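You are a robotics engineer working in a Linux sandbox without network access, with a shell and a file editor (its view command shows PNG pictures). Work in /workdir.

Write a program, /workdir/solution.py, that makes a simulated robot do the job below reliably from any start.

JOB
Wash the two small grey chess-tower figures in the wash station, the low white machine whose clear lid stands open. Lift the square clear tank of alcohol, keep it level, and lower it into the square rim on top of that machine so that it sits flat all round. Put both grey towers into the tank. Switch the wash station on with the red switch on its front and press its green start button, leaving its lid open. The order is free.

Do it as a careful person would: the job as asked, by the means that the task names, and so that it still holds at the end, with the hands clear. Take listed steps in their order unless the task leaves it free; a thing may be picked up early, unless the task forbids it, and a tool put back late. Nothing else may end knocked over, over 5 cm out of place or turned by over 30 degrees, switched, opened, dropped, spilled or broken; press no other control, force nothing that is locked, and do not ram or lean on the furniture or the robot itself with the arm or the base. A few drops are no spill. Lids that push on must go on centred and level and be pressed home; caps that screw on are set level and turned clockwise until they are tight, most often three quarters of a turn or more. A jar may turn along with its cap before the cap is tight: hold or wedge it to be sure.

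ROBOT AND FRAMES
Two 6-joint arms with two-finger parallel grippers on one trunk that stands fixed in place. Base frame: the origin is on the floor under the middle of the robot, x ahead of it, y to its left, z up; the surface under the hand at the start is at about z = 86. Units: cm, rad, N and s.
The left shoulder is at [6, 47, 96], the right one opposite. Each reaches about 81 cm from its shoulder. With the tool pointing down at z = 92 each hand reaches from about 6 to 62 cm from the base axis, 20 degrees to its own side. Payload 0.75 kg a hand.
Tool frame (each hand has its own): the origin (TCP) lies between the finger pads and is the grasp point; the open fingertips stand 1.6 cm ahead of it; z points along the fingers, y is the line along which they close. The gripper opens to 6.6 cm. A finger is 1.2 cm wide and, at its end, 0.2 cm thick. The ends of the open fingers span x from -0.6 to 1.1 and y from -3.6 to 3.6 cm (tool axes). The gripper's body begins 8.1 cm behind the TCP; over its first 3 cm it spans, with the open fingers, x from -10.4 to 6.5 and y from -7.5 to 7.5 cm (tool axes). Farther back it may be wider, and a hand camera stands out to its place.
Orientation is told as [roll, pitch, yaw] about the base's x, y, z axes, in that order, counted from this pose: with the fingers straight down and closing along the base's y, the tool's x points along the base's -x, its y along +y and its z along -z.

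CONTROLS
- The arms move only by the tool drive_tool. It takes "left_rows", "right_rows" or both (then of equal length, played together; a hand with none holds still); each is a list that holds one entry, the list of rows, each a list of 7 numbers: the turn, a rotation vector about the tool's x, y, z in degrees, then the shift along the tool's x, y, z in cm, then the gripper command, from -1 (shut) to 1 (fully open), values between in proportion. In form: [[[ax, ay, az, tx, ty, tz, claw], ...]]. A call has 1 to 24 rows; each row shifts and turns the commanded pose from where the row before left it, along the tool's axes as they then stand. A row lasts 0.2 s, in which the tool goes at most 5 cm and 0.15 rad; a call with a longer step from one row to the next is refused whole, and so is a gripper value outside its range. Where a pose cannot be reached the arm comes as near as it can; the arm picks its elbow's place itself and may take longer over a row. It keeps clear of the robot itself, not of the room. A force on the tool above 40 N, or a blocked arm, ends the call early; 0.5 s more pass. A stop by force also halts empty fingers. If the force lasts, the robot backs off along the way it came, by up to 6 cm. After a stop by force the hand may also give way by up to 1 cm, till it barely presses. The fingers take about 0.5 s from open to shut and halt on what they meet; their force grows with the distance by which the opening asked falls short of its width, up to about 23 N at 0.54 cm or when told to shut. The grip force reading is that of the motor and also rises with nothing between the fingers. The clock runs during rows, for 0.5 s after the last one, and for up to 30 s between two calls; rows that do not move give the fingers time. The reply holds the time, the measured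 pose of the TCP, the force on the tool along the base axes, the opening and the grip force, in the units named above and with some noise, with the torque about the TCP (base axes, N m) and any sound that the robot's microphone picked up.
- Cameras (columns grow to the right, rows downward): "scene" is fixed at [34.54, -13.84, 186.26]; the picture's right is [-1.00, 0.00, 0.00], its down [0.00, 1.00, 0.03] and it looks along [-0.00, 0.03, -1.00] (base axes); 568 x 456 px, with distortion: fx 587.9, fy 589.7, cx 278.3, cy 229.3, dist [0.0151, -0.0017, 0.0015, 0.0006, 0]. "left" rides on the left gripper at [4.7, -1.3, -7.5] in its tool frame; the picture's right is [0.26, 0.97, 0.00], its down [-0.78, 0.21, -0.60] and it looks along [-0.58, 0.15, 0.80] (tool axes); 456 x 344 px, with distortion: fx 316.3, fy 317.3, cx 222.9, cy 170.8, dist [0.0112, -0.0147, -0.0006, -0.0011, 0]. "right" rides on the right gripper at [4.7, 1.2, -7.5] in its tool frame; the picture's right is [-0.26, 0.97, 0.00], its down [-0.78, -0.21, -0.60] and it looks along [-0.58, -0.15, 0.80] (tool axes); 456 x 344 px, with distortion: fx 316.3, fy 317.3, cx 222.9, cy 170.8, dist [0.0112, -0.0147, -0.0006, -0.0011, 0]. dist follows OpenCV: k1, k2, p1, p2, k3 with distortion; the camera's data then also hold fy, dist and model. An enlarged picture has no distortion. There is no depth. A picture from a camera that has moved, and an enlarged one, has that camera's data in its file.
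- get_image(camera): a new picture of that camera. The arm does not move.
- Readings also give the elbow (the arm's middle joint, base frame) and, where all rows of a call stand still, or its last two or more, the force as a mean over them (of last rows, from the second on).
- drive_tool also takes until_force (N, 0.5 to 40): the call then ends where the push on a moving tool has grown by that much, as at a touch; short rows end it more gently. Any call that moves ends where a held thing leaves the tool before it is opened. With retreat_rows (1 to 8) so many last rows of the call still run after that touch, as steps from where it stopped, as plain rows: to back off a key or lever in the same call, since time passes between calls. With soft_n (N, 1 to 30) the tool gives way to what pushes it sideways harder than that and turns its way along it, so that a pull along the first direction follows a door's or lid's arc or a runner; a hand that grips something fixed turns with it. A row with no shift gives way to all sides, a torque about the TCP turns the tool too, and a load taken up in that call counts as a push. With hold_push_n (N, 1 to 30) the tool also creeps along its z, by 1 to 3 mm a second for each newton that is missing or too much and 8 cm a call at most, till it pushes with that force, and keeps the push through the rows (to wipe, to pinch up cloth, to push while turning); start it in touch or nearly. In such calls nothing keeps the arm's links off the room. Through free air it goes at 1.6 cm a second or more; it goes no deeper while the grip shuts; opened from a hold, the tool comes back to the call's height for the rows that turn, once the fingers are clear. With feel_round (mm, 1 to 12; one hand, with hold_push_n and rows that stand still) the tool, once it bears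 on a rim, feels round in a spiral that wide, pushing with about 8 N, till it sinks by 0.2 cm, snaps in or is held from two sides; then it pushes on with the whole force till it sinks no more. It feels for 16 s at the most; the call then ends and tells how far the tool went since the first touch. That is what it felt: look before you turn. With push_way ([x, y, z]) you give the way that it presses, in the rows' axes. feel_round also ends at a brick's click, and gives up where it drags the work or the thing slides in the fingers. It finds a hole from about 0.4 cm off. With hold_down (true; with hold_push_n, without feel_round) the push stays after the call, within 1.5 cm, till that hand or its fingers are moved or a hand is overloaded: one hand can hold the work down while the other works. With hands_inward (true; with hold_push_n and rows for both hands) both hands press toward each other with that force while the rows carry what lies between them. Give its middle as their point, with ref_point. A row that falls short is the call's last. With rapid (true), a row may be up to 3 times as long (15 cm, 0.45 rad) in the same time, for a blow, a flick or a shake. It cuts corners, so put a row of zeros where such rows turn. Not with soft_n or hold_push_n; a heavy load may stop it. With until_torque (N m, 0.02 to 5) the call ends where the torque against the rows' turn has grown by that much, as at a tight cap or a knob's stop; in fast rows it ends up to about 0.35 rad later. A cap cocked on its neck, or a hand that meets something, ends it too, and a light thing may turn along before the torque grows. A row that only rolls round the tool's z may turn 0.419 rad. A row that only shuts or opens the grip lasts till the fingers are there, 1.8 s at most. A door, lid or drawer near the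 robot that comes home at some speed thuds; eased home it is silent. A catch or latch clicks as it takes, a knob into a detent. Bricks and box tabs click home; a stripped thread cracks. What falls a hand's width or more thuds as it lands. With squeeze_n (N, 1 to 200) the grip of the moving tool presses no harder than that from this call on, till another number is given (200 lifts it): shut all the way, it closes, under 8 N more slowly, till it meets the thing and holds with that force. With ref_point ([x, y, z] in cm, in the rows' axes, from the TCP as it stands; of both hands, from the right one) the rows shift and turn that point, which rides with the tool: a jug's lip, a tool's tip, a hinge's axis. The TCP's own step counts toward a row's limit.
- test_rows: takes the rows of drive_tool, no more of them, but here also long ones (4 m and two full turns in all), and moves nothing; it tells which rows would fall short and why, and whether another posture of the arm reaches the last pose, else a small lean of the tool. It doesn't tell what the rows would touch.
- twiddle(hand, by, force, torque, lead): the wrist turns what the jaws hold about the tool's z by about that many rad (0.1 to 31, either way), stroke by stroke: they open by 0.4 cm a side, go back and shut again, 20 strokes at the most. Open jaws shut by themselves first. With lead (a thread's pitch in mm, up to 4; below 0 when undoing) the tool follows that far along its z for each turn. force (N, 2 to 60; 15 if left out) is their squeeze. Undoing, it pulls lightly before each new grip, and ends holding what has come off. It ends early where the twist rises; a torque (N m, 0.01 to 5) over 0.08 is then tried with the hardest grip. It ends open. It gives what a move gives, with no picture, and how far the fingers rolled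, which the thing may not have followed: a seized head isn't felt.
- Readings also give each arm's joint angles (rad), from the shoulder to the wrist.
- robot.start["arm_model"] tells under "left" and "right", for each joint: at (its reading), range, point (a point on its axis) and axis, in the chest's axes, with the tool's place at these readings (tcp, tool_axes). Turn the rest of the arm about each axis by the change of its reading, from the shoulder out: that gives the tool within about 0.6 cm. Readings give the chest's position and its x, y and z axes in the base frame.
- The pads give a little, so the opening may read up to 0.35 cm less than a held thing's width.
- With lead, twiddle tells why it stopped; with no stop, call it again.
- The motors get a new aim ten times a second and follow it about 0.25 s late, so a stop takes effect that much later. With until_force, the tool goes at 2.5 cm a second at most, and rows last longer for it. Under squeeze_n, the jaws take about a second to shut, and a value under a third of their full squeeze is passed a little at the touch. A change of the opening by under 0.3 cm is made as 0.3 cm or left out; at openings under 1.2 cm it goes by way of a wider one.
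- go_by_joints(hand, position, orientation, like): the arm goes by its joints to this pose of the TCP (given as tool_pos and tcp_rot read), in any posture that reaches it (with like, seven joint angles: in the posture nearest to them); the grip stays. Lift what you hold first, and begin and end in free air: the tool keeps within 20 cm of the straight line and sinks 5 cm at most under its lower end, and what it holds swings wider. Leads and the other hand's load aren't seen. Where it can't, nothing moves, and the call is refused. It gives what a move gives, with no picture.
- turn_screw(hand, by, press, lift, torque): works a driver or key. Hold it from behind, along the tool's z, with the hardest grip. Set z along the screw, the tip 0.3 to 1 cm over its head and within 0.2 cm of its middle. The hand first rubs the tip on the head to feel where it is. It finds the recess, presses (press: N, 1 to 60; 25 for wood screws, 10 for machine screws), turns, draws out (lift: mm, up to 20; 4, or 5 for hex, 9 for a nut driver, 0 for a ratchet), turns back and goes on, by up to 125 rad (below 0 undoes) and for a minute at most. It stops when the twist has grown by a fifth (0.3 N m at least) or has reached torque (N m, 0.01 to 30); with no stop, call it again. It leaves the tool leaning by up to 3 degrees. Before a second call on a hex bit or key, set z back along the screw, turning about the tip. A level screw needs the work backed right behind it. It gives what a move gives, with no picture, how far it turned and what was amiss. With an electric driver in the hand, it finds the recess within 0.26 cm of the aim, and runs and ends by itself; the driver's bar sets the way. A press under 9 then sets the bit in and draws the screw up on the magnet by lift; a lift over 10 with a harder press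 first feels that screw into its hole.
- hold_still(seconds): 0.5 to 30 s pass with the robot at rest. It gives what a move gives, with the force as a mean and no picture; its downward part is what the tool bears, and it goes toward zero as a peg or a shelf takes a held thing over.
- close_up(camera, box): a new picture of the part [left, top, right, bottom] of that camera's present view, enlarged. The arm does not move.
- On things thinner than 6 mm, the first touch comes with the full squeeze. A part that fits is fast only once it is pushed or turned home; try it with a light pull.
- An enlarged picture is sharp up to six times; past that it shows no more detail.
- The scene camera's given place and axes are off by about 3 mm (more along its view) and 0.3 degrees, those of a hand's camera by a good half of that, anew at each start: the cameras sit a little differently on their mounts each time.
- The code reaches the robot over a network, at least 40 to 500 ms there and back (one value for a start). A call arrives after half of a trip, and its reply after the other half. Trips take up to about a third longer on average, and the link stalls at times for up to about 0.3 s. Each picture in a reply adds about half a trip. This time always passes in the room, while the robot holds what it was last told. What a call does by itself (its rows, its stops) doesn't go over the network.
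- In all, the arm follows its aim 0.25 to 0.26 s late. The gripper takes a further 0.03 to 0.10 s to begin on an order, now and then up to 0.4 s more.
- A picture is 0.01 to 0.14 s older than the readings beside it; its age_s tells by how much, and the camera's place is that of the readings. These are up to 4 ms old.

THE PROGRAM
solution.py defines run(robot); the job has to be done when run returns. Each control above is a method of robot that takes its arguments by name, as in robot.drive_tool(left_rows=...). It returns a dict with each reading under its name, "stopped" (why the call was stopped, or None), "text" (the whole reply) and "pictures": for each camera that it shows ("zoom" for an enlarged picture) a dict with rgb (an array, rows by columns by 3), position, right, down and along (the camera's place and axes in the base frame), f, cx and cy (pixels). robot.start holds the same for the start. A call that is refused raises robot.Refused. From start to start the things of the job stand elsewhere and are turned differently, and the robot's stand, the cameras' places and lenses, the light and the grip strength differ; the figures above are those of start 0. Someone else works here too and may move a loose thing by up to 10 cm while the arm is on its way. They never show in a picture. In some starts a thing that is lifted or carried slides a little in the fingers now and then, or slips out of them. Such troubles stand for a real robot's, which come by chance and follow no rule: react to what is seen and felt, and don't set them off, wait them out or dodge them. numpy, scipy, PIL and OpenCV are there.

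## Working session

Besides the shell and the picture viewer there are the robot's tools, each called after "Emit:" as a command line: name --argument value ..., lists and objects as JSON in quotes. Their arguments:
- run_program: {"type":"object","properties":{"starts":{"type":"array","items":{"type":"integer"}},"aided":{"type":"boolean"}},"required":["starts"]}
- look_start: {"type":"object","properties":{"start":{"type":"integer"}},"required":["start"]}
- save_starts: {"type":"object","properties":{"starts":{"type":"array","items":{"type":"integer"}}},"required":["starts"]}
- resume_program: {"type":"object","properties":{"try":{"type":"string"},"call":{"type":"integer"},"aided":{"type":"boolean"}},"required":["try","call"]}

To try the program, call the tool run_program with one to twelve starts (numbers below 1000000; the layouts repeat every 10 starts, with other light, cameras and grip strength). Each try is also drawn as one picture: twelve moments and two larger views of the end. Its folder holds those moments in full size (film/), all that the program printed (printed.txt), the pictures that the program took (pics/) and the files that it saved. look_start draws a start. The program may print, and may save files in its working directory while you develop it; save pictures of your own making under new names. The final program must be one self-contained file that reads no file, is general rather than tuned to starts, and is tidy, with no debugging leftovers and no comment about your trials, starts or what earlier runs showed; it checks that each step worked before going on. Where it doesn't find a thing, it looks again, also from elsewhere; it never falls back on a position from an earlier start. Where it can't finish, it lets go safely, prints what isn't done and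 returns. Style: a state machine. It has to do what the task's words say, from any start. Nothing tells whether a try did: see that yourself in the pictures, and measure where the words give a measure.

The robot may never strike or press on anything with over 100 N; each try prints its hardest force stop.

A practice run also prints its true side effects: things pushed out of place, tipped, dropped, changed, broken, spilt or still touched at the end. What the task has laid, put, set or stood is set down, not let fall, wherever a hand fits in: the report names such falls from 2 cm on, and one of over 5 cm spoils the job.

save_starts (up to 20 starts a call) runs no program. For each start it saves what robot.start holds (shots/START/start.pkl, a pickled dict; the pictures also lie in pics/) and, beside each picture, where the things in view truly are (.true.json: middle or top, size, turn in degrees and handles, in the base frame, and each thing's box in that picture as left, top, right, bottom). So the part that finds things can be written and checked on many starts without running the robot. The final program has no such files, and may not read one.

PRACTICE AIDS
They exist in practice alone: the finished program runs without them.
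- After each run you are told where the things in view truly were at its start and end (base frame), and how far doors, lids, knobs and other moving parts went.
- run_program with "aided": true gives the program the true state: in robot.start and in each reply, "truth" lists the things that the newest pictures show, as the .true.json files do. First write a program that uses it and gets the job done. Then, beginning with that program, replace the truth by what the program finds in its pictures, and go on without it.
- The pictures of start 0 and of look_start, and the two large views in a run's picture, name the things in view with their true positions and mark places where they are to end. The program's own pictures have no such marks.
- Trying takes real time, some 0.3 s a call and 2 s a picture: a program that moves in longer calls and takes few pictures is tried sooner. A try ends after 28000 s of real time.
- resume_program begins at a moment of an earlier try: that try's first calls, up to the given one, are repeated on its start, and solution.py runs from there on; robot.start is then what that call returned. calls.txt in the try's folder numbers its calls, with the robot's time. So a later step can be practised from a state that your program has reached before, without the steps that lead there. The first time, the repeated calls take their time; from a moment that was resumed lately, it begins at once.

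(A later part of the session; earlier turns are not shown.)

```bash
cd /workdir/dev; sed -n 1,330p p_job.py
```

```text
# ---------------------------------------------------------------- the job

ATTEMPTS = 6
LOADING, SEATING = "the towers are not both in the tank", "the tank does not sit in the rim"
PARKED = {"left": Pose((20, 36, 112), leaning(-35, 10)), "right": Pose((20, -36, 112), leaning(35, 10))}
LOOKOUTS = {"left": ((22, 15, 125), (45, 5, 86)), "right": ((22, -15, 125), (45, -18, 86))}
STATION_LOOKS = {"left": ((-25, 24, 20), (0, 0, 4), (200, 210)), "right": ((-20, -14, 21), (-2, 0, 0), (225, 170))}
SIDE_LOOKS = {"left": ((-28, 25, 25), (-10, 20, -6), (228, 50)), "right": ((-27, -22, 26), (-10, -22, -6), (218, 50))}
PANEL_LOOK = ((-32, 0, 10), (-PANEL_FRONT, 0, -2.9), (210, 68))
AT_PANEL = leaning(0, 40)
PANEL_HOVER = Pose((1, 0, -7))


def round_about(point, half):
    return Box(Pose(point), [-half] * 3, [half] * 3).corners()


class Job:
    """The state machine. A state is a method that returns the next state; Trouble leads to recover."""

    def __init__(self, robot):
        self.robot, self.room = robot, Room()
        self.troubles = (Trouble, robot.Refused, ValueError, IndexError)    # the last two: a picture that fits nothing
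        self.arms = self.left, self.right = [Arm(robot, side, self.room) for side in ("left", "right")]
        self.overview = View(robot.start["pictures"]["scene"])
        self.parts = {"the wash station is not found": self.orient,
                      LOADING: self.survey_towers,
                      SEATING: self.survey_tank,
                      "the station is not switched on": self.switch_on,
                      "the start button is not pressed": self.press_start}
        self.part, self.done, self.failures = None, set(), Counter()
        self.station = self.table = self.tank = None    # poses
        self.towers, self.tower = [], None              # those on the table, and the one to fetch
        self.pick, self.relayed = None, False           # the grasp in which a tower is held; passed on once
        self.dunked, self.lost = 0, 0                   # towers set into the tank; towers that slipped near it
        self.home = self.seat = self.grip = None        # where the tank comes from and goes to, and its grasp
        self.hold = None                                # the tank's pose in the tool's frame while it is held
        self.droop = self.gap_limit = None              # how the grip gives under it
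        self.sag = np.r_[SAG * Z, 0, 0, 0]              # how the arm gives under it, over the seat

    def run(self):
        state = self.choose
        while state:
            try:
                state = state()
            except self.troubles as trouble:
                print(f"{state.__name__}: {trouble}")
                self.failures[self.part] += 1
                state = self.finish if state == self.recover else self.recover

    # -------- states that steer

    def choose(self):
        for self.part, state in self.parts.items():
            if self.part not in self.done:
                if self.failures[self.part] < ATTEMPTS:
                    return state
                if state in (self.orient, self.switch_on):
                    break
        return self.finish

    def succeed(self):
        self.done.add(self.part)
        return self.choose

    def recover(self):
        """Puts back what a hand holds and clears the hands."""
        if self.pick:
            self.set_tower_down(self.pick.pose, 4, ROUND_TOWER)
        if self.hold:
            self.put_tank_back()
        self.park()
        return self.choose

    def finish(self):
        for arm in self.arms:
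            try:
                if len(arm.load):
                    down = -Z * self.room.height_above(arm.pose(arm.load))
                    if self.hold:
                        place = Pose(self.carried().p + down, about(Z, self.carried().yaw))
                        self.feel_tank_down(place)
                        self.let_tank_go(place)
                    else:
                        arm.push(down, 0.5)
                        self.let_go(arm, OFF_TOWER, 8 * Z)
                self.park(arm)
            except self.troubles as trouble:
                print(f"finish: {trouble}")
        undone = [part for part in self.parts if part not in self.done]
        print("Not done: " + "; ".join(undone) + "." if undone else "The job is done.")

    # -------- looking

    def park(self, *arms):
        for arm in arms or self.arms:
            if arm.miss(PARKED[arm.side]) > 5:
                if arm.clearance(arm.q) < 1.5:
                    arm.back_off(6)
                arm.opening = FULL_GAP
                arm.travel(PARKED[arm.side])

    def overhead(self, points=None):
        view = photo(self.robot, "scene", None if points is None else self.overview.box_round(points))
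        for arm in self.arms:
            arm.hide(view)
        if points is None:
            self.overview = view
        return view

    def lookouts(self):
        """Ways to picture the table: twice from above, then from each hand."""
        self.park()
        yield from [self.overhead] * 2
        for arm in self.arms:
            arm.travel(arm.looking(*np.array(LOOKOUTS[arm.side], float)))
            yield arm.look
            self.park(arm)

    def find(self, finder, what):
        for look in self.lookouts():
            if finder(look):
                return self.park()
        raise Trouble(f"{what} not in sight")

    def find_station(self, view):
        for guess in [self.station, None] if self.station else [None]:
            guess = guess or spot_station(view)
            fit = fit_station(view, guess, spread_of(1, 0.01, 0.01, 4), guess.p, view.scale_at(guess.p) / 20)
            if fit.share > 0.6 and fit.visible.sum() > 50:
                self.station = fit.pose
                self.room.things.update(station=station_boxes(fit.pose), lid=lid_boxes(fit.pose))
                return True
        return False

    def find_workplace(self, look):
        view = look()
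        if not self.find_station(view):
            return False
        self.table = find_table(view, self.station)
        self.room.things["unseen"] = unseen_boxes(self.station)
        return True

    def find_neighbour(self, arm):
        """Boxes round the machine on that arm's side of the station."""
        for shift in (0 * Z, 3 * Z - 2 * X):
            arm.travel(self.look_pose(arm, SIDE_LOOKS[arm.side], shift))
            boxes = find_machine(arm.look(), self.table, 1 if arm is self.left else -1)
            if boxes:
                return boxes
        return []

    def find_tank(self, look, view=None):
        """The tank on the table, and the towers in it."""
        view = view or look()
        self.find_station(view)
        self.room.hide(view, "station", "machines")
        guess = spot_tank(view, self.table, self.station)
        if guess is None:
            return False
        close = look(round_about(guess(5 * Z), 9))
        fit = fit_tank(close, guess, spread_of(1, 0.01, 0.01, 6), guess.p)
        if fit.share < 0.62 or fit.visible.sum() < 50:
            return False
        self.place_tank(Pose(fit.pose.p, about(Z, wrapped(fit.pose.yaw, 90))))
        inside = towers_in_tank(close, self.tank)[:self.dunked + self.lost]
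        self.room.things["washing"] = [Box(Pose(foot), TOWER.low, TOWER.high) for foot in inside]
        return True

    def place_tank(self, pose):
        self.tank = pose
        self.room.things["tank"] = tank_boxes(pose)

    def find_towers(self, look):
        """Tells whether both towers are accounted for, on the table or in the tank."""
        view = look()
        if not self.find_tank(look, view):
            return False
        missing = 2 - max(len(self.room.things["washing"]), self.dunked)
        return self.find_loose_towers(look, view, missing) or missing == 0

    def find_loose_towers(self, look, view, missing):
        """Those on the table. Beyond the number that are missing, only the plainest count."""
        view.hide(self.tank(TANK.corners()))
        self.room.things.update(target=[], towers=[])
        fits = []
        for spot in spot_towers(view, self.table):
            if self.room.distance(spot) > 0:
                close = look(round_about(spot, 4.5))
                self.room.hide(close, "station", "machines", "tank")
                fits.append(tower_at(close, spot))
        self.towers = []
        for fit in sorted(filter(None, fits), key=lambda fit: -fit.hit.sum()):
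            apart = all(np.linalg.norm(fit.pose(2.5 * Z) - other(2.5 * Z)) > 2 for other in self.towers)
            if apart and (len(self.towers) < missing or fit.hit.sum() > 55):
                self.towers.append(fit.pose)
        self.room.things["towers"] = [Box(tower, TOWER.low, TOWER.high) for tower in self.towers]
        return len(self.towers) > 0

    def look_pose(self, arm, look, shift=0 * Z):
        """look: the eye and the target in the station's frame, and the target's pixel."""
        eye, target, pixel = look
        return arm.looking(self.station(eye + shift), self.station(target), pixel)

    def face_station(self, arm, shift=0 * Z):
        arm.travel(self.look_pose(arm, STATION_LOOKS[arm.side], shift))

    def calibrate(self, arm):
        """Learns the arm's drift from a look at the station."""
        for shift in (0 * Z, 2 * Z - 2 * X):
            self.face_station(arm, shift)
            fit = fit_station(arm.look(), self.station, spread_of(0.8, 0.8, 3.5, 3.5), arm.pose.p)
            if fit.share > 0.8 and fit.visible.sum() > 80:
                return arm.learn(self.station, fit)
        raise Trouble(f"the {arm.side} camera does not make out the station")

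    def hover_over_tower(self, arm, hover):
        """Brings the tool to hover, in the tower's frame, and takes the tower's pose as the hand sees it there."""
        surveyed = self.tower
        arm.travel(self.tower @ hover)
        for _ in range(3):
            arm.reach(self.tower @ hover, 0.4)
            seen = sight_tower(arm.look(), self.tower)
            if seen is None or np.linalg.norm(seen.p - surveyed.p) > 1.6 + 0.4 * self.failures[self.part]:
                raise Trouble("the tower is not where it was")
            moved, self.tower = np.linalg.norm(seen.p - self.tower.p), seen
            if moved < 0.8:
                return
        raise Trouble("the tower does not stay in place")

    def hover_over_tank(self, hover):
        self.right.travel(hover)
        self.right.reach(hover, 0.3)
        self.check_tank()

    def check_tank(self):
        if changed_area(self.overview, self.overhead(), self.tank) > 12:
            raise Trouble("the tank is not where it was")

    # -------- finding the way about

    def orient(self):
        self.find(self.find_workplace, "the wash station is")
        machines = []
        for arm in self.arms:
            self.calibrate(arm)
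            machines += self.find_neighbour(arm)
            self.park(arm)
        self.room.things.update(machines=machines, unseen=[])
        return self.succeed()

    # -------- the towers

    def survey_towers(self):
        self.find(self.find_towers, "the tank or a tower is")
        if not self.towers:
            return self.succeed()
        self.towers.sort(key=lambda tower: np.linalg.norm(tower.p - self.right.chain.shoulder))
        self.tower = self.towers.pop(self.failures[self.part] // 2 % len(self.towers))
        self.room.things["target"] = [Box(self.tower, TOWER.low, TOWER.high)]
        self.room.things["towers"] = [Box(tower, TOWER.low, TOWER.high) for tower in self.towers]
        return self.fetch_tower

    def fetch_tower(self):
        pick = Pick(self.right, self.tower, (0, 10, 18), (0,))
        if pick.mark < (-8 if self.relayed else -1.5):
            other = Pick(self.left, self.tower, np.arange(-10, 71, 10), np.arange(-40, 41, 10))
            pick = (pick, other)[best_of(np.array([pick.mark, other.mark + 2]), "take the tower")]
        arm, grasp = pick.arm, self.tower.inv() @ pick.pose
        self.hover_over_tower(arm, self.tower.inv() @ pick.hover)
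        pick.pose = self.tower @ grasp
        arm.close_in(pick.pose, ROUND_TOWER, "the tower")
        self.pick, arm.load = pick, arm.pose.inv()(self.tower(TOWER.corners()))
        self.room.things["target"] = []
        self.check_tower()
        arm.push(6 * Z)
        self.check_tower()
        return self.dunk_tower if arm is self.right else self.relay_tower

    def holds_tower(self):
        return 1.4 < self.pick.arm.gap < 3.4

    def check_tower(self):
        if not self.holds_tower():
            raise Trouble("the tower is not in the fingers")

    def set_tower_down(self, pose, height, opening):
        """Tells whether the tower was still in the fingers when it stood."""
        arm = self.pick.arm
        if self.holds_tower() and arm.miss(pose) > height + 1.5:
            arm.travel(pose.shifted(height * Z))
        if self.holds_tower():
            arm.reach(pose.shifted(height * Z), 0.4)
            arm.reach(pose, 0.25, step=0.7)
        held = self.holds_tower()
        self.lost += not held and np.linalg.norm((arm.pose.p - self.tank.p)[:2]) < 12
        self.pick = None
        self.let_go(arm, opening, max(height, 6) * Z)
        return held

    def let_go(self, arm, opening, way_out):
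        arm.set_fingers(opening)
        arm.load = NOTHING
        arm.push(way_out)

    def relay_tower(self):
        """The left hand stands the tower where the right one can take it."""
        self.failures[self.part] += self.relayed
        self.relayed = True
        self.set_tower_down(plan_relay(self.pick, self.right, self.table), 4, ROUND_TOWER)
        return self.survey_towers

    def dunk_tower(self):
        dunk = plan_dunk(self.pick, self.tank)
        self.hover_over_tank(dunk.shifted(10 * Z))
        if not self.set_tower_down(dunk, 10, OFF_TOWER):
            raise Trouble("the tower left the fingers early")
        self.dunked, self.relayed = self.dunked + 1, False
        return self.survey_towers

    # -------- the tank

    def survey_tank(self):
        if self.tank is self.seat:
            return self.regrip_tank
        self.find(self.find_tank, "the tank is")
        self.home = self.tank
        self.face_station(self.left)
```

```bash
cd /workdir/dev; sed -n 330,600p p_job.py; cat o1.py dv.py
```

```text
        self.face_station(self.left)
        return self.grip_tank

    def grip_tank(self):
        self.grip, self.seat = plan_wall_grip(self.right, self.tank, self.station)
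        self.right.opening = FULL_GAP
        self.hover_over_tank(self.tank @ self.grip @ TANK_HOVER)
        self.pinch_wall(self.tank)
        self.check_tank()
        return self.lift_tank

    def regrip_tank(self):
        """Takes the tank again where it stands askew on the rim."""
        self.park(self.right)
        self.face_station(self.left)
        tank = self.watch_loose_tank()
        self.right.travel(tank @ self.grip @ TANK_HOVER)
        self.right.reach(tank @ self.grip @ TANK_HOVER, 0.3)
        self.pinch_wall(tank)
        return self.seat_tank if self.lift_off_rim() else self.release_tank

    def pinch_wall(self, tank):
        arm = self.right
        arm.close_in(tank @ self.grip, ROUND_WALL, "the tank's wall")
        if not 0.12 < arm.gap < 0.45:
            self.let_go(arm, ROUND_WALL, -8 * arm.pose.R[:, 2])
            raise Trouble("the tank's wall is not between the fingers")
        held = arm.pose.inv() @ tank
        self.droop = Pose(R=about(X, DROOP * np.sign(held.p[1])))
        self.set_hold(self.droop @ held)
        self.gap_limit = arm.gap + 0.155
        self.room.things.update(tank=[], washing=[])

    def set_hold(self, hold):
        self.hold, self.right.load = hold, hold(TANK.corners())

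    def carried(self):
        return self.right.pose @ self.hold

    def move_tank(self, pose, within, tries, step):
        self.right.reach(pose @ self.hold.inv(), within, tries, step=step, degrees=1.0)

    def holds_tank(self):
        """A tank that has slid down pries the fingers farther apart."""
        return 0.12 < self.right.gap < self.gap_limit + 0.02 * self.failures[SEATING]

    def lift_tank(self):
        for height, tries in zip(np.linspace(4, BODY_HEIGHT + CARRY_HEIGHT, 4), (1, 1, 1, 3)):
            self.move_tank(self.home.shifted(height * Z), 0.5, tries, 0.4)
            if not self.holds_tank():
                raise Trouble("the tank slid in the fingers")
            self.gap_limit = min(self.gap_limit, self.right.gap + 0.045)
        return self.carry_tank

    def carry(self, end):
        """Where the arm stops on its own strain, it sinks a little, and goes on lower."""
        arm = self.right
        for sunk in (0, 1.0, 1.6):
            way = plan_carry(self.room, self.carried(), end.shifted(-sunk * Z)) @ self.hold.inv()
            way = way.nudged(-arm.drift.at(arm.posture(way)))
            arrived = arm.drive(list(way[1:].nudged(arm.aim.minus(way[0]))))
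            if arm.gap < 0.12:
                raise Trouble("the tank left the fingers")
            if arrived:
                return
        raise Trouble("the tank did not get to its place")

    def beyond_seat(self, height):
        """The tank a little beyond the seat, with the corner that is nearest to the arm dipped."""
        axes = self.station.R
        return self.seat.nudged(np.r_[axes @ (BEYOND, BEYOND, height), axes @ np.radians([DIP, -DIP, 0])])

    def carry_tank(self):
        self.carry(self.beyond_seat(ARRIVAL_HEIGHT).shifted(self.station.R @ (-1, -1, 0)))
        return self.seat_tank

    def watch_tank(self, guesses, spread):
        """The tank's pose over the rim, as the left hand's camera sees it from one place or another."""
        around = self.station(grid((-9.5, 9.5), (-9.5, 9.5), (0, guesses[0].p[2] - self.station.p[2] + 9)))
        for shift in (None, 2 * Z - 2 * X, 0 * Z):
            if shift is not None:
                self.face_station(self.left, shift)
            seen = sight_tank_over_rim(self.left.look(around), self.station, guesses, spread, self.right)
            if seen:
                return seen
        raise Trouble("the tank is not seen over the rim")

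    def watch_loose_tank(self):
        return self.watch_tank([self.seat], spread_of(0.5, 0.6, 2.5, 2))

    def measure_hold(self, spread, slides):
        """How the tank hangs in the fingers, where it may have slid down by about one of the slides.
        A tilt toward the camera hardly shows, so that part of the sighting is mostly left out."""
        seen = self.watch_tank([self.carried().shifted(-slide * Z) for slide in slides], spread)
        across = unit(np.cross(Z, seen.p - self.left.pose.p))
        unsure = across * (across @ seen.minus(self.carried())[3:])
        self.set_hold(self.right.pose.inv() @ seen.nudged(np.r_[0, 0, 0, -0.75 * unsure], seen(5 * Z)))

    def seated(self, within):
        """Tells whether all corners of the tank's bottom are inside the rim, and within this height of the seat."""
        off = self.seat.inv() @ self.watch_loose_tank()
        return np.abs(off.p[:2]).max() < 0.55 and off(square(TANK_HALF, 0, 1))[:, 2].max() < within

    def seat_tank(self):
        """Dips one corner into the rim, draws it into the rim's corner, and lets the tank down."""
        arm = self.right
        for _ in range(3):
            self.measure_hold(spread_of(0.5, 1.0, 2, 2), (0, 2.5))
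            self.move_tank(self.beyond_seat(HOVER_HEIGHT), 0.3, 3, 0.4)
            self.measure_hold(spread_of(0.3, 0.3, 1, 1), (0,))
            self.move_tank(self.beyond_seat(HOVER_HEIGHT), 0.25, 2, 0.3)
            self.sag[3:] = arm.aim.minus(arm.reading)[3:]
            self.move_tank(self.beyond_seat(0.8), 0.3, 1, 0.2)
            arm.push(self.station.R @ (-1, -1, 0) * (BEYOND + 0.3), 0.15)
            self.move_upright(self.seat, np.zeros(6), self.droop)
            if self.seated(1.05) or not self.lift_off_rim():
                return self.release_tank
        raise Trouble("the tank does not go into the rim")

    def move_upright(self, place, lead, droop=Pose()):
        """One move, to the height and the tilt of the place. The arm is too near its stretch here to overshoot."""
        arm = self.right
        aim = (place @ self.hold.inv() @ droop).nudged(lead - arm.drift.at(arm.q))
        return arm.push(aim.minus(arm.aim) * [0, 0, 1, 1, 1, 1], 0.25, 1.0)

    def lift_off_rim(self):
        """Tells whether the tank came free; if not, it is let down again."""
        if self.move_upright(self.beyond_seat(HOVER_HEIGHT), self.sag) and self.holds_tank():
            return True
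        self.feel_tank_down(self.seat)
        return False

    def feel_tank_down(self, place):
        """Lowers the tank, however it hangs, till the arm no longer sags, and unwinds the hand as the load goes."""
        arm = self.right
        rest = (place @ self.hold.inv() @ self.droop).nudged(-arm.drift.at(arm.q))
        borne = 0
        while borne < 1:
            borne = 1 if arm.aim.p[2] < rest.p[2] else np.clip(1 + (arm.reading.p[2] - arm.aim.p[2]) / 1.2, 0, 1)
            if not arm.push(np.r_[-0.7 * Z * (borne < 1), borne * rest.minus(arm.aim)[3:]], 0.35, 1.5):
                break

    def let_tank_go(self, place):
        self.hold = None
        self.let_go(self.right, ROUND_WALL, -8 * self.right.pose.R[:, 2])
        self.place_tank(place)

    def tank_near(self, place):
        return np.linalg.norm((self.carried().p - place.p)[:2]) < 4

    def put_tank_back(self):
        """Onto the table where it stood, unless it is over the rim and does not come free of it."""
        held, place = self.right.gap > 0.12, self.home
        if held and not self.tank_near(self.home):
            rise = max(self.seat.p[2] + 3.5 - self.carried().p[2], 0)
            self.move_tank(self.carried().shifted(rise * Z), 0.5, 2, 0.4)
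        if self.tank_near(self.seat) and not (held and self.carried().p[2] > self.seat.p[2] + 2.3):
            place = self.seat
        elif held:
            if not self.tank_near(self.home):
                self.carry(self.home.shifted((BODY_HEIGHT + CARRY_HEIGHT) * Z))
            self.move_tank(self.home.shifted(3.5 * Z), 0.4, 1, 0.5)
        if held:
            self.feel_tank_down(place)
        self.let_tank_go(place)

    def release_tank(self):
        self.let_tank_go(self.seat)
        self.park(self.right)
        if not self.seated(0.75):
            raise Trouble("the tank sits on the rim's edge")
        self.park()
        if self.lost and self.tower_left_behind():
            self.done.discard(LOADING)
            self.failures[LOADING] = ATTEMPTS
        return self.succeed()

    def tower_left_behind(self):
        """One that fell beside the tank may have been hidden by it."""
        view = self.overhead()
        self.room.hide(view, "station", "machines")
        return self.find_loose_towers(self.overhead, view, 0)

    # -------- the controls

    def sight_panel(self, spread):
        view = self.right.look()
        fit = fit_panel(view, self.station, spread, self.right.pose.p)
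        if fit.share < 0.55 or fit.visible.sum() < 35:
            raise Trouble("the front panel is not made out")
        return view, fit

    def read_panel(self):
        """How far the switch is slid, and what the display says."""
        self.right.opening = FULL_GAP
        self.right.travel(self.look_pose(self.right, PANEL_LOOK))
        view, fit = self.sight_panel(spread_of(1.0, 1.0, 3, 3))
        self.right.learn(self.station, fit)
        return switch_slid(view, fit.pose), message(view, fit.pose)

    def face_control(self, place):
        """Brings the TCP near this place of the station, and returns the station's pose as seen from there."""
        hover = self.station @ Pose(place, AT_PANEL) @ PANEL_HOVER
        self.right.travel(hover)
        self.right.reach(hover, 0.4)
        return self.sight_panel(spread_of(0.35, 0.35, 0.8, 0.8))[1].pose

    def is_on(self):
        """The display is lit, and the switch, unless it is hidden, stands at ON."""
        slid, text = self.read_panel()
        return bool(text) and (slid is None or slid > SWITCH_TRAVEL - 0.5)

    def switch_on(self):
        """Slides the switch with the inner face of an open finger."""
        arm = self.right
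        self.park(self.left)
        if not self.is_on():
            place = SWITCH_OFF + (-1.1, 2.35 - FULL_GAP / 2, 0.9)
            panel = self.face_control(place)
            length = 3.6 + 0.3 * self.failures[self.part]
            stroke = [panel @ Pose(place - y * Y, AT_PANEL) for y in np.linspace(0, length, 7)]
            if not (arm.reach(stroke[0]) and arm.reach(stroke[2])):
                raise Trouble("the finger does not get beside the switch")
            for pose in stroke[3:] + stroke[4:5]:
                arm.reach(pose, 0.1, 1, step=0.2)
            arm.back_off(7)
            if not self.is_on():
                raise Trouble("the switch is not at ON")
        return self.succeed()

    def press_start(self):
        """Presses the button with the shut fingertips until it clicks."""
        arm = self.right
        place = BUTTON_FACE + (-2.6, 0, 0.85)
        arm.opening = FULL_GAP
        panel = self.face_control(place)
        start = panel @ Pose(place, AT_PANEL)
        arm.set_fingers(0)
        if not arm.reach(start):
            raise Trouble("the fingers do not get before the button")
        clicked = False
        for _ in range(16):
            moving = arm.push(0.3 * panel.R[:, 0], 0.15)
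            clicked = "click" in arm.heard
            if clicked and moving:
                arm.push(0.15 * panel.R[:, 0], 0.15)
            if clicked or not moving or panel.inv()(arm.pose.p)[0] > place[0] + 2.6:
                break
        arm.reach(start, 0.5, 1)
        arm.back_off(7)
        _, text = self.read_panel()
        if text == "NO TANK" and SEATING in self.done:
            self.done.remove(SEATING)
            raise Trouble("the station does not feel the tank")
        if not clicked and text in ("", "READY"):
            raise Trouble("the button gave no answer")
        return self.succeed()


def run(robot):
    Job(robot).run()
"""the tank finder on saved starts (zoom = upscaled crop) and on logged zooms"""
from h5 import *
from multiprocessing import Pool
cv2.setNumThreads(1)
def crop(v,box):
    l,t,r,b=box;s=min(568/(r-l),456/(b-t));w=View.__new__(View);w.__dict__.update(v.__dict__)
    w.rgb=cv2.resize(v.rgb[t:b,l:r],None,fx=s,fy=s,interpolation=cv2.INTER_CUBIC).clip(0,255);w.free=cv2.resize(v.free[t:b,l:r],w.rgb.shape[1::-1],interpolation=0)
    w.f=v.f*s;w.c=(v.c-(l,t)+.5)*s-.5;w.size=np.array(w.rgb.shape[1::-1]);return w
def logged():
    out=[]
    for f in sorted(glob.glob('/workdir/runs/0*/log.pkl')):
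        run=f.split('/')[3]
        if run[:3]<'016' or run[:3] in('029','030','032','033','034'):continue
        D=pickle.load(open(f,'rb'));L=D['LOG'];T={t['name']:t for t in D['start'].get('truth',[])};got=[]
        if not T: continue
        for a,b in zip(L,L[1:]):
            for t in a['r'].get('truth',[]):T[t['name']]=t
            if a['call']=='get_image' and a['kw']['camera']=='scene' and b['call']=='close_up' and b['kw']['camera']=='scene' and a['tag'] in('orient','survey_towers','survey_tank'):
                c=np.array(T['wash tank']['centre'])
                if abs(c[2]-91)<.2: got.append(dict(name=run[:3]+'_'+run[9:]+':%d'%b['n'],i=int(run[9:]),wide=a['r']['pictures']['scene'],zoom=b['r']['pictures']['zoom'],tank=c-5*Z,yaw=wrapped(T['wash tank']['yaw'],90)))
        out+=got[:1]+got[1:][-1:]
    return out
if not os.path.exists('/tmp/tankset.pkl'): pickle.dump(logged(),open('/tmp/tankset.pkl','wb'))
SET=pickle.load(open('/tmp/tankset.pkl','rb'))+[dict(name='shot%s'%d,i=int(d)) for d in sorted(os.listdir('/workdir/shots'),key=int)]
def prepared(o):
    i=o['i'];j=setup(i if 'wide' not in o else i%10);true=j.station
    def wide():
        v=View(o['wide']) if 'wide' in o else View(j.robot.start['pictures']['scene'])
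        if 'wide' not in o:
            for a in j.arms:a.hide(v)
        return v
    def look(points=None):
        if points is None: return wide()
        if 'zoom' in o: return View(o['zoom'])
        v=wide();return crop(v,v.box_round(points))
    j.find_station(wide());off=j.station.p-true.p;j.room.things['machines']=true_machines(j.station);j.table=j.station@Pose((-20.5,0,-6));j.tank=None
    return j,look,Pose(o.get('tank',true((-4,-21,-6)))+off,about(Z,o.get('yaw',0)))
def job(k):
    o=SET[k];j,look,T=prepared(o);fits=[];f0=dv.fit_tank
    dv.fit_tank=lambda *a:fits.append((a,f0(*a))) or fits[-1][1]
    ok=j.find_tank(look);dv.fit_tank=f0
    if not fits: return o['name'],0,0,0,9,9,0,None
    a,f=fits[-1];e=np.linalg.norm((f.pose.p-T.p)[:2]);eye=T.inv()(a[0].pose.p)
    im=show(a[0],[f],1,'%s %.2f/%d e%.1f'%(o['name'],f.share,f.visible.sum(),e)) if e>.6 or not ok or f.share<.75 else None
    return o['name'],ok,f.share,f.visible.sum(),e,np.linalg.norm((a[1].p-T.p)[:2]),eye[:2]/eye[2],im,abs(wrapped(f.pose.yaw-T.yaw,90))
if __name__=='__main__':
    with Pool(2) as P:R=P.map(job,range(len(SET)))
    for part in([r for r in R if r[0][0]!='s'],[r for r in R if r[0][0]=='s']):
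        g=[r for r in part if r[1]];print(len(g),'of',len(part),'err',np.percentile([r[4] for r in g],(50,90,99,100)),'share',np.percentile([r[2] for r in g],(0,10,50)),'spot',np.percentile([r[5] for r in g],(50,90,100)),'yaw',np.percentile([r[8] for r in g],(50,90,100)))
    B=[r for r in R if r[7] is not None or not r[1]]
    for r in B:print(r[0],r[1],'%.2f/%d err %.1f spot %.1f'%r[2:6],r[6])
    ims=[r[7] for r in sorted(B,key=lambda r:-r[4]*r[1]) if r[7] is not None]
    if ims:mont(ims[:12],'m.png',4,340)
import sys,pickle,json,glob,time
sys.path.insert(0,'/workdir/dev')
from mont import mont
def load(*parts):
    for p in parts: exec(compile(open(f'/workdir/dev/p_{p}.py').read(),p,'exec'),globals())
import os;load(*[p for p in 'head geom edge station arm room scene tank panel plan'.split() if os.path.exists(f'/workdir/dev/p_{p}.py')])
np.set_printoptions(precision=2,suppress=True,linewidth=200)
R0=np.diag([-1.,1.,-1.])
def tool_of(r,side): return Pose(r[side+'_tool_pos'],Rotation.from_euler('xyz',r[side+'_tcp_rot']).as_matrix()@R0)
def show(view,fits,s=1.5,txt=''):
    im=cv2.resize(np.uint8(view.rgb[:,:,::-1]*np.where(view.free,1,.6)[...,None]),None,fx=s,fy=s,interpolation=cv2.INTER_CUBIC)
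    for f in fits:
        px=np.vstack([view.project(g.frame(f.pose)(g.found.points))+(0 if g.view is view else 1e4) for g in f.sights])
        for u,h,v in zip(px,f.hit,f.visible):
            if v:cv2.circle(im,tuple(np.int32(((u+.5)*s-.5)*16)),16,(0,200,0) if h else (0,0,255),-1,cv2.LINE_AA,4)
    cv2.putText(im,txt,(3,im.shape[0]-6),0,.5,(0,255,255),1)
    return im
def openmask(v,side):
    for poly in ([(0,165),(122,114),(145,145),(100,344),(0,344)],[(318,64),(456,70),(456,344),(450,344),(318,106)]):
        P=np.array(poly)
        if side=='left':P=np.stack([446-P[:,0],P[:,1]],1);P[P[:,0]==446,0]=456
        cv2.fillPoly(v.free,[np.int32(P)],0)
ST={0:(51,-8),1:(51,-8),2:(51,-8),4:(51,-8),7:(51,-8),3:(46,-3),5:(46,-8),8:(46,-8),6:(56,-13),9:(51,-13)}
TW={0:[(32.7,16),(37.3,6.9)],1:[(34.6,5.7),(48.7,15.4)],2:[(35.9,-6.7),(37,14.6)],3:[(30.2,4.6),(41.9,11.9)],4:[(31.9,-3.3),(51.8,8.5)],5:[(32.1,10.8),(50.3,10.4)],6:[(42.4,5.2),(56.3,3.9)],7:[(32,-4.5),(36,14.8)],8:[(28.2,15),(56.3,11.5)],9:[(44.7,10.4),(51.5,2.5)]}
def shot(i): return pickle.load(open(f'/workdir/shots/{i}/start.pkl','rb'))
def bgr(v,s=1,gain=1): return cv2.resize(np.uint8(np.clip(v.rgb[:,:,::-1]*gain,0,255)),None,fx=s,fy=s,interpolation=cv2.INTER_CUBIC)
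def line(im,v,a,b,s=1,col=(0,255,0)):
    u=v.project(np.linspace(a,b,8));cv2.polylines(im,[np.int32(((u+.5)*s-.5)*16)],False,col,1,cv2.LINE_AA,4)
def dot(im,v,p,s=1,col=(0,255,0),r=1.2):
    for u in v.project(np.reshape(p,(-1,3))):cv2.circle(im,tuple(np.int32(((u+.5)*s-.5)*16).tolist()),int(r*16),col,-1,cv2.LINE_AA,4)
def wire(im,v,box,s=1,col=(0,255,0)):
    c=box.corners()
    for i in range(8):
        for k in(1,2,4):
            if not i&k:line(im,v,c[i],c[i|k],s,col)
def logof(run): return pickle.load(open(glob.glob(f'/workdir/runs/{run}*/log.pkl')[0],'rb'))['LOG']
def pics(L,tags=None,cam=None):
    return [l for l in L if l['r'].get('pictures') and (tags is None or l['tag'] in tags) and (cam is None or l['kw'].get('camera') in cam)]
def view_of(l): return View(list(l['r']['pictures'].values())[0])
def sheet(P,cols=4,w=456,gain=1.2):
    ims=[]
    for l in P:
        im=bgr(view_of(l),1,gain);cv2.putText(im,f"{l['n']} {l['tag']}",(3,14),0,.5,(0,255,255),1);ims.append(im)
    mont(ims,'/workdir/dev/m.png',cols,w)
```

```bash
cd /workdir/dev; cat p_arm.py p_plan.py
```

```text
# ---------------------------------------------------------------- the arms

DOWN = np.diag([-1.0, 1.0, -1.0])
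JOINTS = [0, 1, 3, 4, 5, 6]
FULL_GAP, FINGERTIP = 6.6, 1.6
HAND_PARTS = [Box(Pose(), (-3.0, -7.5, -11.0), (3.0, 7.5, -8.1)),      # the fingers' rail
              Box(Pose(), (-10.4, -2.5, -13.0), (-3.0, 2.5, -8.1)),    # the bracket
              Box(Pose(), (3.0, -2.5, -10.0), (6.5, 2.5, -7.0))]       # the camera
HAND_SKIN = np.vstack([part.skin(2.6) for part in HAND_PARTS])
LINK_PARTS = [(2, (-34, -25), (-5.3, 5.3), (-2.5, 2.5)),               # a link, and a box on it: from the wrist
              (2, (-24, -11), (-2.0, 2.0), (-1.0, 1.0)),               # along the link, outward and upward
              (3, (-10, -5), (-4.6, 2.3), (-1.9, 1.9)),
              (3, (-4, 2), (-2.4, 2.4), (-1.9, 1.9)),
              (4, (2, 9), (-2.4, 2.4), (-2.0, 3.8))]
LINK_DOUBT = 0.4
JOINT_PLAY = np.array([0.002, 0.013, 0.005, 0, 0.004, 0])       # rad by which friction holds each joint back
NOTHING = np.zeros((0, 3))


class Trouble(Exception):
    """A step could not be done as planned."""


def finger_points(gap, side):
    """Points on the edges of one finger (tool axes); it tapers from the rail to its tip."""
    s, x, y = grid(np.linspace(0, 1, 7), (-1, 1), (0, 1)).T
    return np.c_[0.25 * (1 - s) + x * (0.8 + 1.2 * s), side * (gap / 2 + y * (0.3 + 3.7 * s)), FINGERTIP - 8.6 * s]


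def hide_fingers(view, tool, gap):
    """Masks the fingers in a picture of their own hand's camera."""
    for side in (1, -1):
        points = finger_points(gap, side)
        view.hide(tool(np.vstack([points[points[:, 2] > -5], (1.5, side * (gap / 2 + 6), -1.5)])), 0.03 * view.f[0])


class Chain:
    """The kinematics of one arm: waist, shoulder, elbow and a three-joint wrist."""

    def __init__(self, start, side):
        model = start["arm_model"][side]
        chest = Pose(start["chest position"], Rotation.from_matrix(np.array(start["chest axes"]).T).as_matrix())
        self.rest = np.array(model["at"])[JOINTS]
        self.low, self.high = np.array(model["range"])[JOINTS].T
        self.points = chest(np.array(model["point"])[JOINTS])
        self.axes = unit(np.array(model["axis"])[JOINTS] @ chest.R.T)
        self.tool = chest @ Pose(model["tcp"], Rotation.from_matrix(np.array(model["tool_axes"]).T).as_matrix())
        self.shoulder, self.elbow, self.wrist = self.points[[1, 2, 4]]
        self.upper, self.fore = np.linalg.norm([self.elbow - self.shoulder, self.wrist - self.elbow], axis=1)
        self.edges = []
        for link, along, outward, upward in LINK_PARTS:
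            x, y = unit(self.wrist - self.elbow if link < 4 else self.tool.p - self.wrist), self.axes[4]
            axes = np.array([x, y * np.sign(self.shoulder[1]), np.cross(x, y)])
            self.edges.append((link, self.wrist + grid(np.linspace(*along, 7), outward, upward) @ axes))

    def links(self, q):
        """How each link has moved from where the model shows it."""
        frames = [Pose()]
        for k, (point, axis) in enumerate(zip(self.points, self.axes)):
            W = turn(axis * (q[..., k, None] - self.rest[k]))
            frames.append(frames[-1] @ Pose(point - W @ point, W))
        return frames[1:]

    def forward(self, q):
        return self.links(q)[-1] @ self.tool

    def bones(self, q):
        """Points along the middle of the links, from the shoulder to the hand."""
        links = self.links(q)
        return np.concatenate([links[1](np.linspace(self.shoulder, self.elbow, 6)),
                               links[2](np.linspace(self.elbow, self.wrist, 11)),
                               links[5](np.linspace(self.wrist, self.tool(-12 * Z), 4))], -2)

    def skin(self, q):
        """Points on the long edges of the links, from the elbow to the hand."""
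        links = self.links(q)
        return np.concatenate([links[link](points) for link, points in self.edges], -2)

    def span(self, pose):
        """From the shoulder to the wrist."""
        return pose(self.tool.inv()(self.wrist)) - self.shoulder

    def slack(self, pose):
        """How far the arm is from being stretched straight."""
        return self.upper + self.fore - np.linalg.norm(self.span(pose), axis=-1)

    def bends(self, span):
        a, b, d = self.upper, self.fore, np.linalg.norm(span, axis=-1)
        at_shoulder = np.arccos(np.clip((a * a + d * d - b * b) / (2 * a * d), -1, 1))
        at_elbow = np.arccos(np.clip((a * a + b * b - d * d) / (2 * a * b), -1, 1))
        heading, rise = np.arctan2(span[..., 1], span[..., 0]), np.arcsin(span[..., 2] / d)
        return np.stack([self.axes[0, 2] * heading, -rise - at_shoulder, -at_elbow], -1)

    def solve(self, pose):
        """Joint angles for a pose, with the elbow up."""
        q = np.broadcast_to(self.rest, pose.p.shape[:-1] + (6,)).copy()
        q[..., :3] += self.bends(self.span(pose)) - self.bends(self.wrist - self.shoulder)
        roll, pitch = self.axes[3:5]
        basis = np.c_[roll, pitch, np.cross(roll, pitch)]
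        M = basis.T @ (self.links(q)[2].inv() @ pose @ self.tool.inv()).R @ turn(pitch * self.rest[4]) @ basis
        q[..., 3] += np.arctan2(M[..., 1, 0], -M[..., 2, 0])
        q[..., 4] = np.arccos(np.clip(M[..., 0, 0], -1, 1))
        q[..., 5] += np.arctan2(M[..., 0, 1], M[..., 0, 2])
        return wrapped(q, 2 * np.pi)

    def leeway(self, q):
        """How far (rad) the joints are from their ends, and the wrist from being straight."""
        return np.minimum(np.minimum(q - self.low, self.high - q).min(-1), q[..., 4] - 0.3)


def between(a, b, step, degrees):
    """Evenly spaced poses after a, up to b."""
    d = b.minus(a)
    n = int(max(1, np.ceil(np.linalg.norm(d[:3]) / step), np.ceil(np.degrees(np.linalg.norm(d[3:])) / degrees)))
    return [a.nudged(d * k / n) for k in range(1, n + 1)]


class Drift:
    """The nudge from the motors' reading of the tool to its true pose, learnt from sightings: a Gaussian process
    over the arm's postures, made of offsets in the joints, the base and the tool, of sag, and of a local rest."""

    JOINT_DOUBT = np.radians([1, 1, 1.5, 4, 3, 2.5])
    LOCAL_DOUBT = np.diag(spread_of(0.35, 0.35, 1.2, 1.2) ** 2)
    LEAST_DOUBT = np.diag(spread_of(0.15, 0.15, 0.5, 0.5) ** 2)

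    def __init__(self, chain):
        self.chain = chain
        self.postures, self.errors, self.doubts = [], [], []

    def causes(self, q):
        """A column for each cause: the nudge that a likely amount of it makes."""
        links = self.chain.links(q)
        tool = links[-1] @ self.chain.tool
        columns = []
        for link, point, axis, doubt in zip(links, self.chain.points, self.chain.axes, self.JOINT_DOUBT):
            axis = link.R @ axis
            columns.append(doubt * np.concatenate([np.cross(axis, tool.p - link(point)), axis], -1))
        columns += [0.5 * column * column[..., 2:3] for column in columns[1:3]]
        shifts = [1.0 * axis + 0 * tool.p for axis in (X, Y, Z)] + [0.4 * tool.R[..., k] for k in range(3)]
        return np.stack(columns + [np.concatenate([shift, 0 * shift], -1) for shift in shifts], -1)

    def kinship(self, q):
        """The covariance of the error at q with those at the postures of the sightings."""
        apart = (q[..., None, :] - self.postures)[..., :5] / 0.45
        local = np.exp(-0.5 * (apart ** 2).sum(-1))[..., None, :, None] * self.LOCAL_DOUBT[:, None]
        return self.causes(q) @ self.seen_causes.T + local.reshape(*q.shape, -1)

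    def learn(self, q, error, doubt):
        self.postures.append(q)
        self.errors.append(error)
        self.doubts.append(doubt + self.LEAST_DOUBT)
        postures = np.array(self.postures)
        self.seen_causes = np.vstack(self.causes(postures))
        covariance = np.vstack(self.kinship(postures)) + block_diag(*self.doubts)
        self.weights = np.linalg.solve(covariance, np.hstack(self.errors))

    def at(self, q):
        return self.kinship(q) @ self.weights if self.postures else 0 * q


class Arm:
    """One arm. Its methods take true poses in the base frame. reading, aim and command are in the motors' terms;
    the command leads the aim by the joints' play."""

    def __init__(self, robot, side, room):
        self.robot, self.side, self.room = robot, side, room
        self.chain = Chain(robot.start, side)
        self.drift = Drift(self.chain)
        self.opening = FULL_GAP
        self.load = NOTHING
        self.snags = []     # postures on the way to which the arm met something
        self.take(robot.start)
        self.aim, self.command, self.way = self.reading, self.reading, np.zeros(6)
        self.camera = View(robot.start["pictures"][side])
        self.camera.pose = self.reading.inv() @ self.camera.pose

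    def take(self, reply):
        turned = Rotation.from_euler("xyz", reply[self.side + "_tcp_rot"]).as_matrix()
        self.reading = Pose(reply[self.side + "_tool_pos"], turned @ DOWN)
        self.q = np.array(reply[self.side + "_joint angles"])[JOINTS]
        self.gap = reply[self.side + "_finger_gap"]
        self.heard = str(reply.get("heard", ""))

    @property
    def pose(self):
        return self.reading.nudged(self.drift.at(self.q))

    def posture(self, poses):
        return self.chain.solve(poses.nudged(-self.drift.at(self.chain.solve(poses))))

    def look(self, points=None):
        """A picture of the hand's camera, enlarged round the points if there are any."""
        pose = self.pose
        view = photo(self.robot, self.side, None if points is None else self.camera.box_round(pose.inv()(points)))
        view.pose = pose @ self.reading.inv() @ view.pose
        hide_fingers(view, pose, self.gap)
        return view

    def looking(self, eye, target, pixel=(225, 150)):
        """The tool's pose that puts the camera at eye, with the target at that pixel."""
        toward = unit(target - eye)
        R = Rotation.align_vectors([toward, unit(np.cross(Z, toward))], [self.camera.rays(pixel), Y], [np.inf, 1])[0]
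        return Pose(eye - R.apply(self.camera.pose.p), R.as_matrix())

    def learn(self, known, fit):
        """Learns the drift from a fit, made about the TCP, of a thing whose pose is known."""
        self.drift.learn(self.q, (known @ fit.pose.inv() @ self.pose).minus(self.reading), fit.doubt)

    def hide(self, view):
        """Masks the arm in another camera's picture."""
        pose, bones = self.pose, self.chain.bones(self.q)
        for part in [part.corners() for part in HAND_PARTS] + [finger_points(self.gap, side) for side in (1, -1)]:
            view.hide(pose(part), 0.8 * view.scale_at(pose.p))
        for ends in zip(bones, bones[1:]):
            view.hide((np.array(ends)[:, None] + 4.5 * np.r_[np.eye(3), -np.eye(3)]).reshape(-1, 3))

    def clearance(self, q, gap=None, ignore=()):
        """The least distance of the arm, the hand and its load from the room's things."""
        gap = max(self.opening, self.gap) if gap is None else gap
        error = self.drift.at(q)
        points = np.vstack([HAND_SKIN, finger_points(gap, 1), finger_points(gap, -1), self.load])
        hand = self.room.distance(self.chain.forward(q).nudged(error)(points), ignore).min(-1)
        links = self.room.distance(self.chain.skin(q) + 0.7 * error[..., None, :3], ignore).min(-1)
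        return np.minimum(hand, links - LINK_DOUBT)

    def rows_to(self, aim):
        q = self.chain.solve(aim)
        self.way = np.clip(self.way + wrapped(q - self.chain.solve(self.aim), 2 * np.pi) / 0.001, -1, 1)
        self.aim = aim
        lead = self.chain.forward(q + JOINT_PLAY * self.way).minus(self.chain.forward(q))
        claw = float(np.clip(2 * self.opening / FULL_GAP - 1, -1, 1))
        rows = []
        for command in between(self.command, aim.nudged(lead), 4.8, 8.4):
            step, self.command = self.command.inv() @ command, command
            rows.append([*np.degrees(rotvec_of(step.R)).tolist(), *step.p.tolist(), claw])
        return rows

    def drive(self, aims):
        """Goes through the aims. Tells whether it got to the last."""
        rows = [row for aim in aims for row in self.rows_to(aim)]
        for first in range(0, len(rows), 24):
            reply = self.robot.drive_tool(**{self.side + "_rows": [rows[first:first + 24]]})
            self.take(reply)
            if reply["stopped"] or "out of reach" in reply["text"]:
                self.aim, self.command, self.way = self.reading, self.reading, np.zeros(6)
                self.take(self.robot.hold_still(seconds=0.5))
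                return False
        return True

    def push(self, nudge, step=1.0, degrees=3.0):
        """Moves the command on a straight line, by a nudge or a shift."""
        nudge = np.r_[nudge, np.zeros(6 - len(nudge))]
        return self.drive(between(self.aim, self.aim.nudged(nudge), step, degrees))

    def miss(self, goal):
        return np.linalg.norm(goal.minus(self.pose) * [1, 1, 0.7, 10, 10, 10])

    def held_off(self):
        """Tells whether something holds the hand up or aside; in free air it only sags."""
        lag = self.reading.p - self.aim.p
        return lag[2] > 1.0 or np.hypot(*lag[:2]) > 1.6

    def reach(self, goal, within=0.2, tries=4, **pace):
        """Goes straight to goal and makes up for the soft joints' lag. Tells whether it came near."""
        for _ in range(tries):
            if self.miss(goal) < within or not self.push(goal.minus(self.pose), **pace) or self.held_off():
                break
        return self.miss(goal) < max(0.8, 2 * within)

    def close_in(self, goal, opening, what):
        """Puts the fingers round something and shuts them."""
        self.opening, start = opening, self.aim
        if not self.reach(goal):
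            self.snags.append(self.posture(goal))
            self.push(start.minus(self.aim))
            raise Trouble(f"the fingers do not get round {what}")
        self.set_fingers(0)

    def back_off(self, distance):
        self.push(-distance * self.pose.R[:, 2], 1.5)

    def set_fingers(self, opening):
        self.opening = opening
        self.drive([self.aim] * 3)

    def route(self, goal):
        """Joint angles along the flattest arc to goal that keeps clear of the room."""
        a, b = self.chain.solve(self.aim), self.posture(goal)
        s = np.linspace(0, 1, 33)[:, None]
        bows = grid((0, -0.3, 0.3), (0, -0.15, -0.3, -0.5, -0.8), (0, -0.3, 0.3, 0.6), (0,), (0, -0.5), (0,))
        ends = self.clearance(np.array([a, b]))
        wanted = np.minimum(3.0, np.minimum(ends[0] + 8 * s[:, 0], ends[1] + 8 * (1 - s[:, 0])) - 0.2)
        best, best_spare = None, -np.inf
        for bow in sorted(bows, key=np.linalg.norm):
            q = np.clip(a + (b - a) * s + bow * np.sin(np.pi * s), self.chain.low + 0.03, self.chain.high - 0.03)
            slack = self.chain.slack(self.chain.forward(q))
            if slack.min() < min(slack[0], slack[-1], 8) - 0.5:
                continue
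            spare = (self.clearance(q) - wanted).min()
            if spare > best_spare:
                best, best_spare = q, spare
            if spare >= 0:
                break
        if best_spare < -1.5:
            raise Trouble(f"the {self.side} arm has no free way")
        return best

    def travel(self, goal):
        """Goes to goal through free air."""
        for _ in range(3):
            aims, last = [], self.aim
            poses = self.chain.forward(self.route(goal))
            for k in range(1, 33):
                ahead = poses[min(k + 1, 32)].minus(last)
                if k == 32 or np.linalg.norm(ahead[:3]) > 3.0 or np.linalg.norm(ahead[3:]) > 0.13:
                    aims += between(last, poses[k], 3.0, 7.5)
                    last = poses[k]
            if self.drive(aims):
                return
        raise Trouble(f"the {self.side} arm is held up on its way")


# ---------------------------------------------------------------- choosing grasps

TOWER_HOVER, TANK_HOVER = Pose((1.7, 0, -5.5)), Pose((0, 0, -8))    # from the grasp, in the tool's axes
ROUND_TOWER, OFF_TOWER, ROUND_WALL = 5.4, 3.8, 2.8                  # openings of the fingers
WALL_GRIP = (0, 6.35, 6.5)                                          # the TCP in the tank's frame
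CARRY_HEIGHT, ARRIVAL_HEIGHT, HOVER_HEIGHT = 6.2, 4.4, 2.7          # of the tank's bottom above the seat
BEYOND, DIP = 0.7, 3.0                                              # cm and degrees, for feeling into the rim
SAG = 3.0                                                           # cm by which the arm gives under the tank
DROOP = 7.3                                                         # degrees by which the tank tips in the fingers


def leaning(heading, lean, bank=0):
    """Tool axes with the fingers pointing lean degrees off straight down toward heading, and banked sideways."""
    return about(Z, heading) @ about(X, bank) @ about(Y, -lean) @ DOWN


def comfort(arm, poses, gap, ignore=(), slack_wanted=7):
    """A mark for each pose: 0 where the arm is at ease and clear of the room, below -50 where it will not do."""
    q = arm.posture(poses)
    slack, leeway = arm.chain.slack(poses.nudged(-arm.drift.at(q))), arm.chain.leeway(q)
    mark = -0.2 * np.maximum(slack_wanted - slack, 0) ** 2 - 20 * np.maximum(0.15 - leeway, 0) - 0.3 * np.abs(q[..., 3])
    usable = (slack > 2.5) & (leeway > 0.05)
    clearance = np.full(usable.shape, -1.0)
    clearance[usable] = arm.clearance(q[usable], gap, ignore) if usable.any() else 0
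    for snag in arm.snags:
        mark -= 8 * np.exp(-((q - snag) ** 2).sum(-1) / 0.3 ** 2)
    return mark - 2 * np.maximum(2.2 - clearance, 0) ** 2 - 100 * (clearance < -0.6)


def best_of(mark, what):
    if mark.max() < -50:
        raise Trouble(f"no way to {what}")
    return mark.argmax()


class Pick:
    """The best grasp of a tower that stands or lies, among these leans and banks of the hand."""

    def __init__(self, arm, tower, leans, banks):
        if tower.tilt < 45:
            middle, depth, angles = tower(4.5 * Z), Pose(), grid(np.arange(-180, 181, 10), leans, banks)
        else:
            headings = np.degrees(np.arctan2(tower.R[1, 2], tower.R[0, 2])) + grid((0, 180), (-12, 0, 12)).sum(1)
            middle, depth = tower(2.5 * Z), Pose(-0.7 * Z)
            angles = grid(headings, np.clip(leans, -10, 30), (0, -15, 15))
        bounds = angles.min(0), angles.max(0)
        for step in (5, 2.5, 0):
            heading, lean, bank = angles.T
            poses = Pose(middle, leaning(heading, lean, bank)) @ depth
            hovers = Pose(middle, leaning(heading, lean - np.clip(lean / 2 - 25, 0, 10), bank)) @ depth @ TOWER_HOVER
            mark = np.minimum(comfort(arm, poses, ROUND_TOWER, ["table", "target"]),
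                              comfort(arm, hovers, FULL_GAP, ["target"]))
            askew = np.abs(poses.R[:, :, 1] @ tower.R[:, 2]) * (tower.tilt > 45)
            awkward = np.maximum(lean - 55, 0) + np.maximum(np.abs(bank) - 20, 0)
            mark -= 0.02 * np.abs(lean - 5) + 0.06 * np.abs(bank) + 3 * askew + 0.15 * awkward
            best = np.argsort(-mark)[:4]
            angles = np.clip(angles[best, None] + step * grid(*[(-1, 0, 1)] * 3), *bounds).reshape(-1, 3)
        k = best[0]
        self.arm, self.mark, self.lean, self.bank = arm, mark[k], lean[k], bank[k]
        self.pose, self.hover, self.height = poses[k], hovers[k], poses.p[k, 2] - TABLE

    def over(self, spots, headings, reliefs):
        """Tool poses that set the tower on the spots, tipped by the reliefs at the most, and a mark for that."""
        k, heading, relief, tip = grid(np.arange(len(spots)), headings, reliefs, (0, np.clip(self.bank, -10, 10))).T
        poses = Pose(spots[k.astype(int)] + self.height * Z, leaning(heading, self.lean + relief, self.bank - tip))
        return poses, -0.06 * np.hypot(relief, tip)


def plan_relay(pick, taker, table):
    """Where the tower goes on the table, so that the other arm can take it."""
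    spots = table(grid((3, 4.5), np.arange(-12, 21, 2), (0,)))
    poses, mark = pick.over(spots, np.arange(-110, 1, 15), (-8, 0, 8))
    heading = np.degrees(np.arctan2(*(poses.p - taker.chain.shoulder)[:, 1::-1].T))
    mark += comfort(pick.arm, poses, ROUND_TOWER, ["table"])
    mark += 2 * comfort(taker, Pose(poses.p, leaning(heading, 10)), FULL_GAP, ["table"])
    return poses[best_of(mark, "pass the tower on")]


def plan_dunk(pick, tank):
    """Where the tower goes in the tank: on the wire grid, away from the side walls by which the tank is lifted."""
    spots = tank(grid((2.8, 2.3, -2.3, -2.8), (0,), (TANK_GRID + 0.3,)))
    poses, mark = pick.over(spots, tank.yaw + np.array([0, -15, 15]), (-16, -8, 0, 8))
    mark += np.minimum(comfort(pick.arm, poses, OFF_TOWER), comfort(pick.arm, poses.shifted(10 * Z), OFF_TOWER))
    return poses[best_of(mark + 0.02 * (poses.p - tank.p) @ tank.R[:, 0], "reach into the tank")]


def plan_wall_grip(arm, tank, station):
    """The tool's pose in the tank's frame, and the tank's pose on the seat."""
    wall, way, lean, quarter = grid(np.arange(4) * 90, (0, 180), (10, 16, 23, 30), np.arange(4) * 90).T
    grips = Pose(R=about(Z, wall)) @ Pose(WALL_GRIP, leaning(way, lean))
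    seats = station @ Pose(R=about(Z, quarter))
    first, last = tank @ grips, seats @ grips
    swing = wrapped(seats.yaw - tank.yaw, 360)
    mark = np.min([comfort(arm, poses, gap, ["tank"], slack) for poses, gap, slack in (
        (first, ROUND_WALL, 9), (first @ TANK_HOVER, FULL_GAP, 6), (first.shifted(13 * Z), 0, 9),
        (last, ROUND_WALL, 10), (last.shifted(ARRIVAL_HEIGHT * Z), 0, 10))], 0)
    unwinds = np.abs(arm.posture(last)[:, 5] - arm.posture(first)[:, 5]) > 2.6
    k = best_of(mark - 0.04 * np.abs(lean - 16) - 0.004 * np.abs(swing) - 20 * unwinds, "carry the tank to the seat")
    return grips[k], seats[k]


def plan_carry(room, start, end):
    """The tank's poses from start to end, bowed toward the robot where the lid or a machine is near."""
    s = np.linspace(0, 1, 37)[:, None]
    move = end.minus(start)
    ways = [start.nudged(move * s - bow * np.sin(np.pi * s) * np.r_[X, 0, 0, 0]) for bow in (0, 2, 4, 7)]
    spare = [min(room.distance(way(TANK.skin(2))).min(), 2.0) for way in ways]
    return ways[np.argmax(spare)]
```

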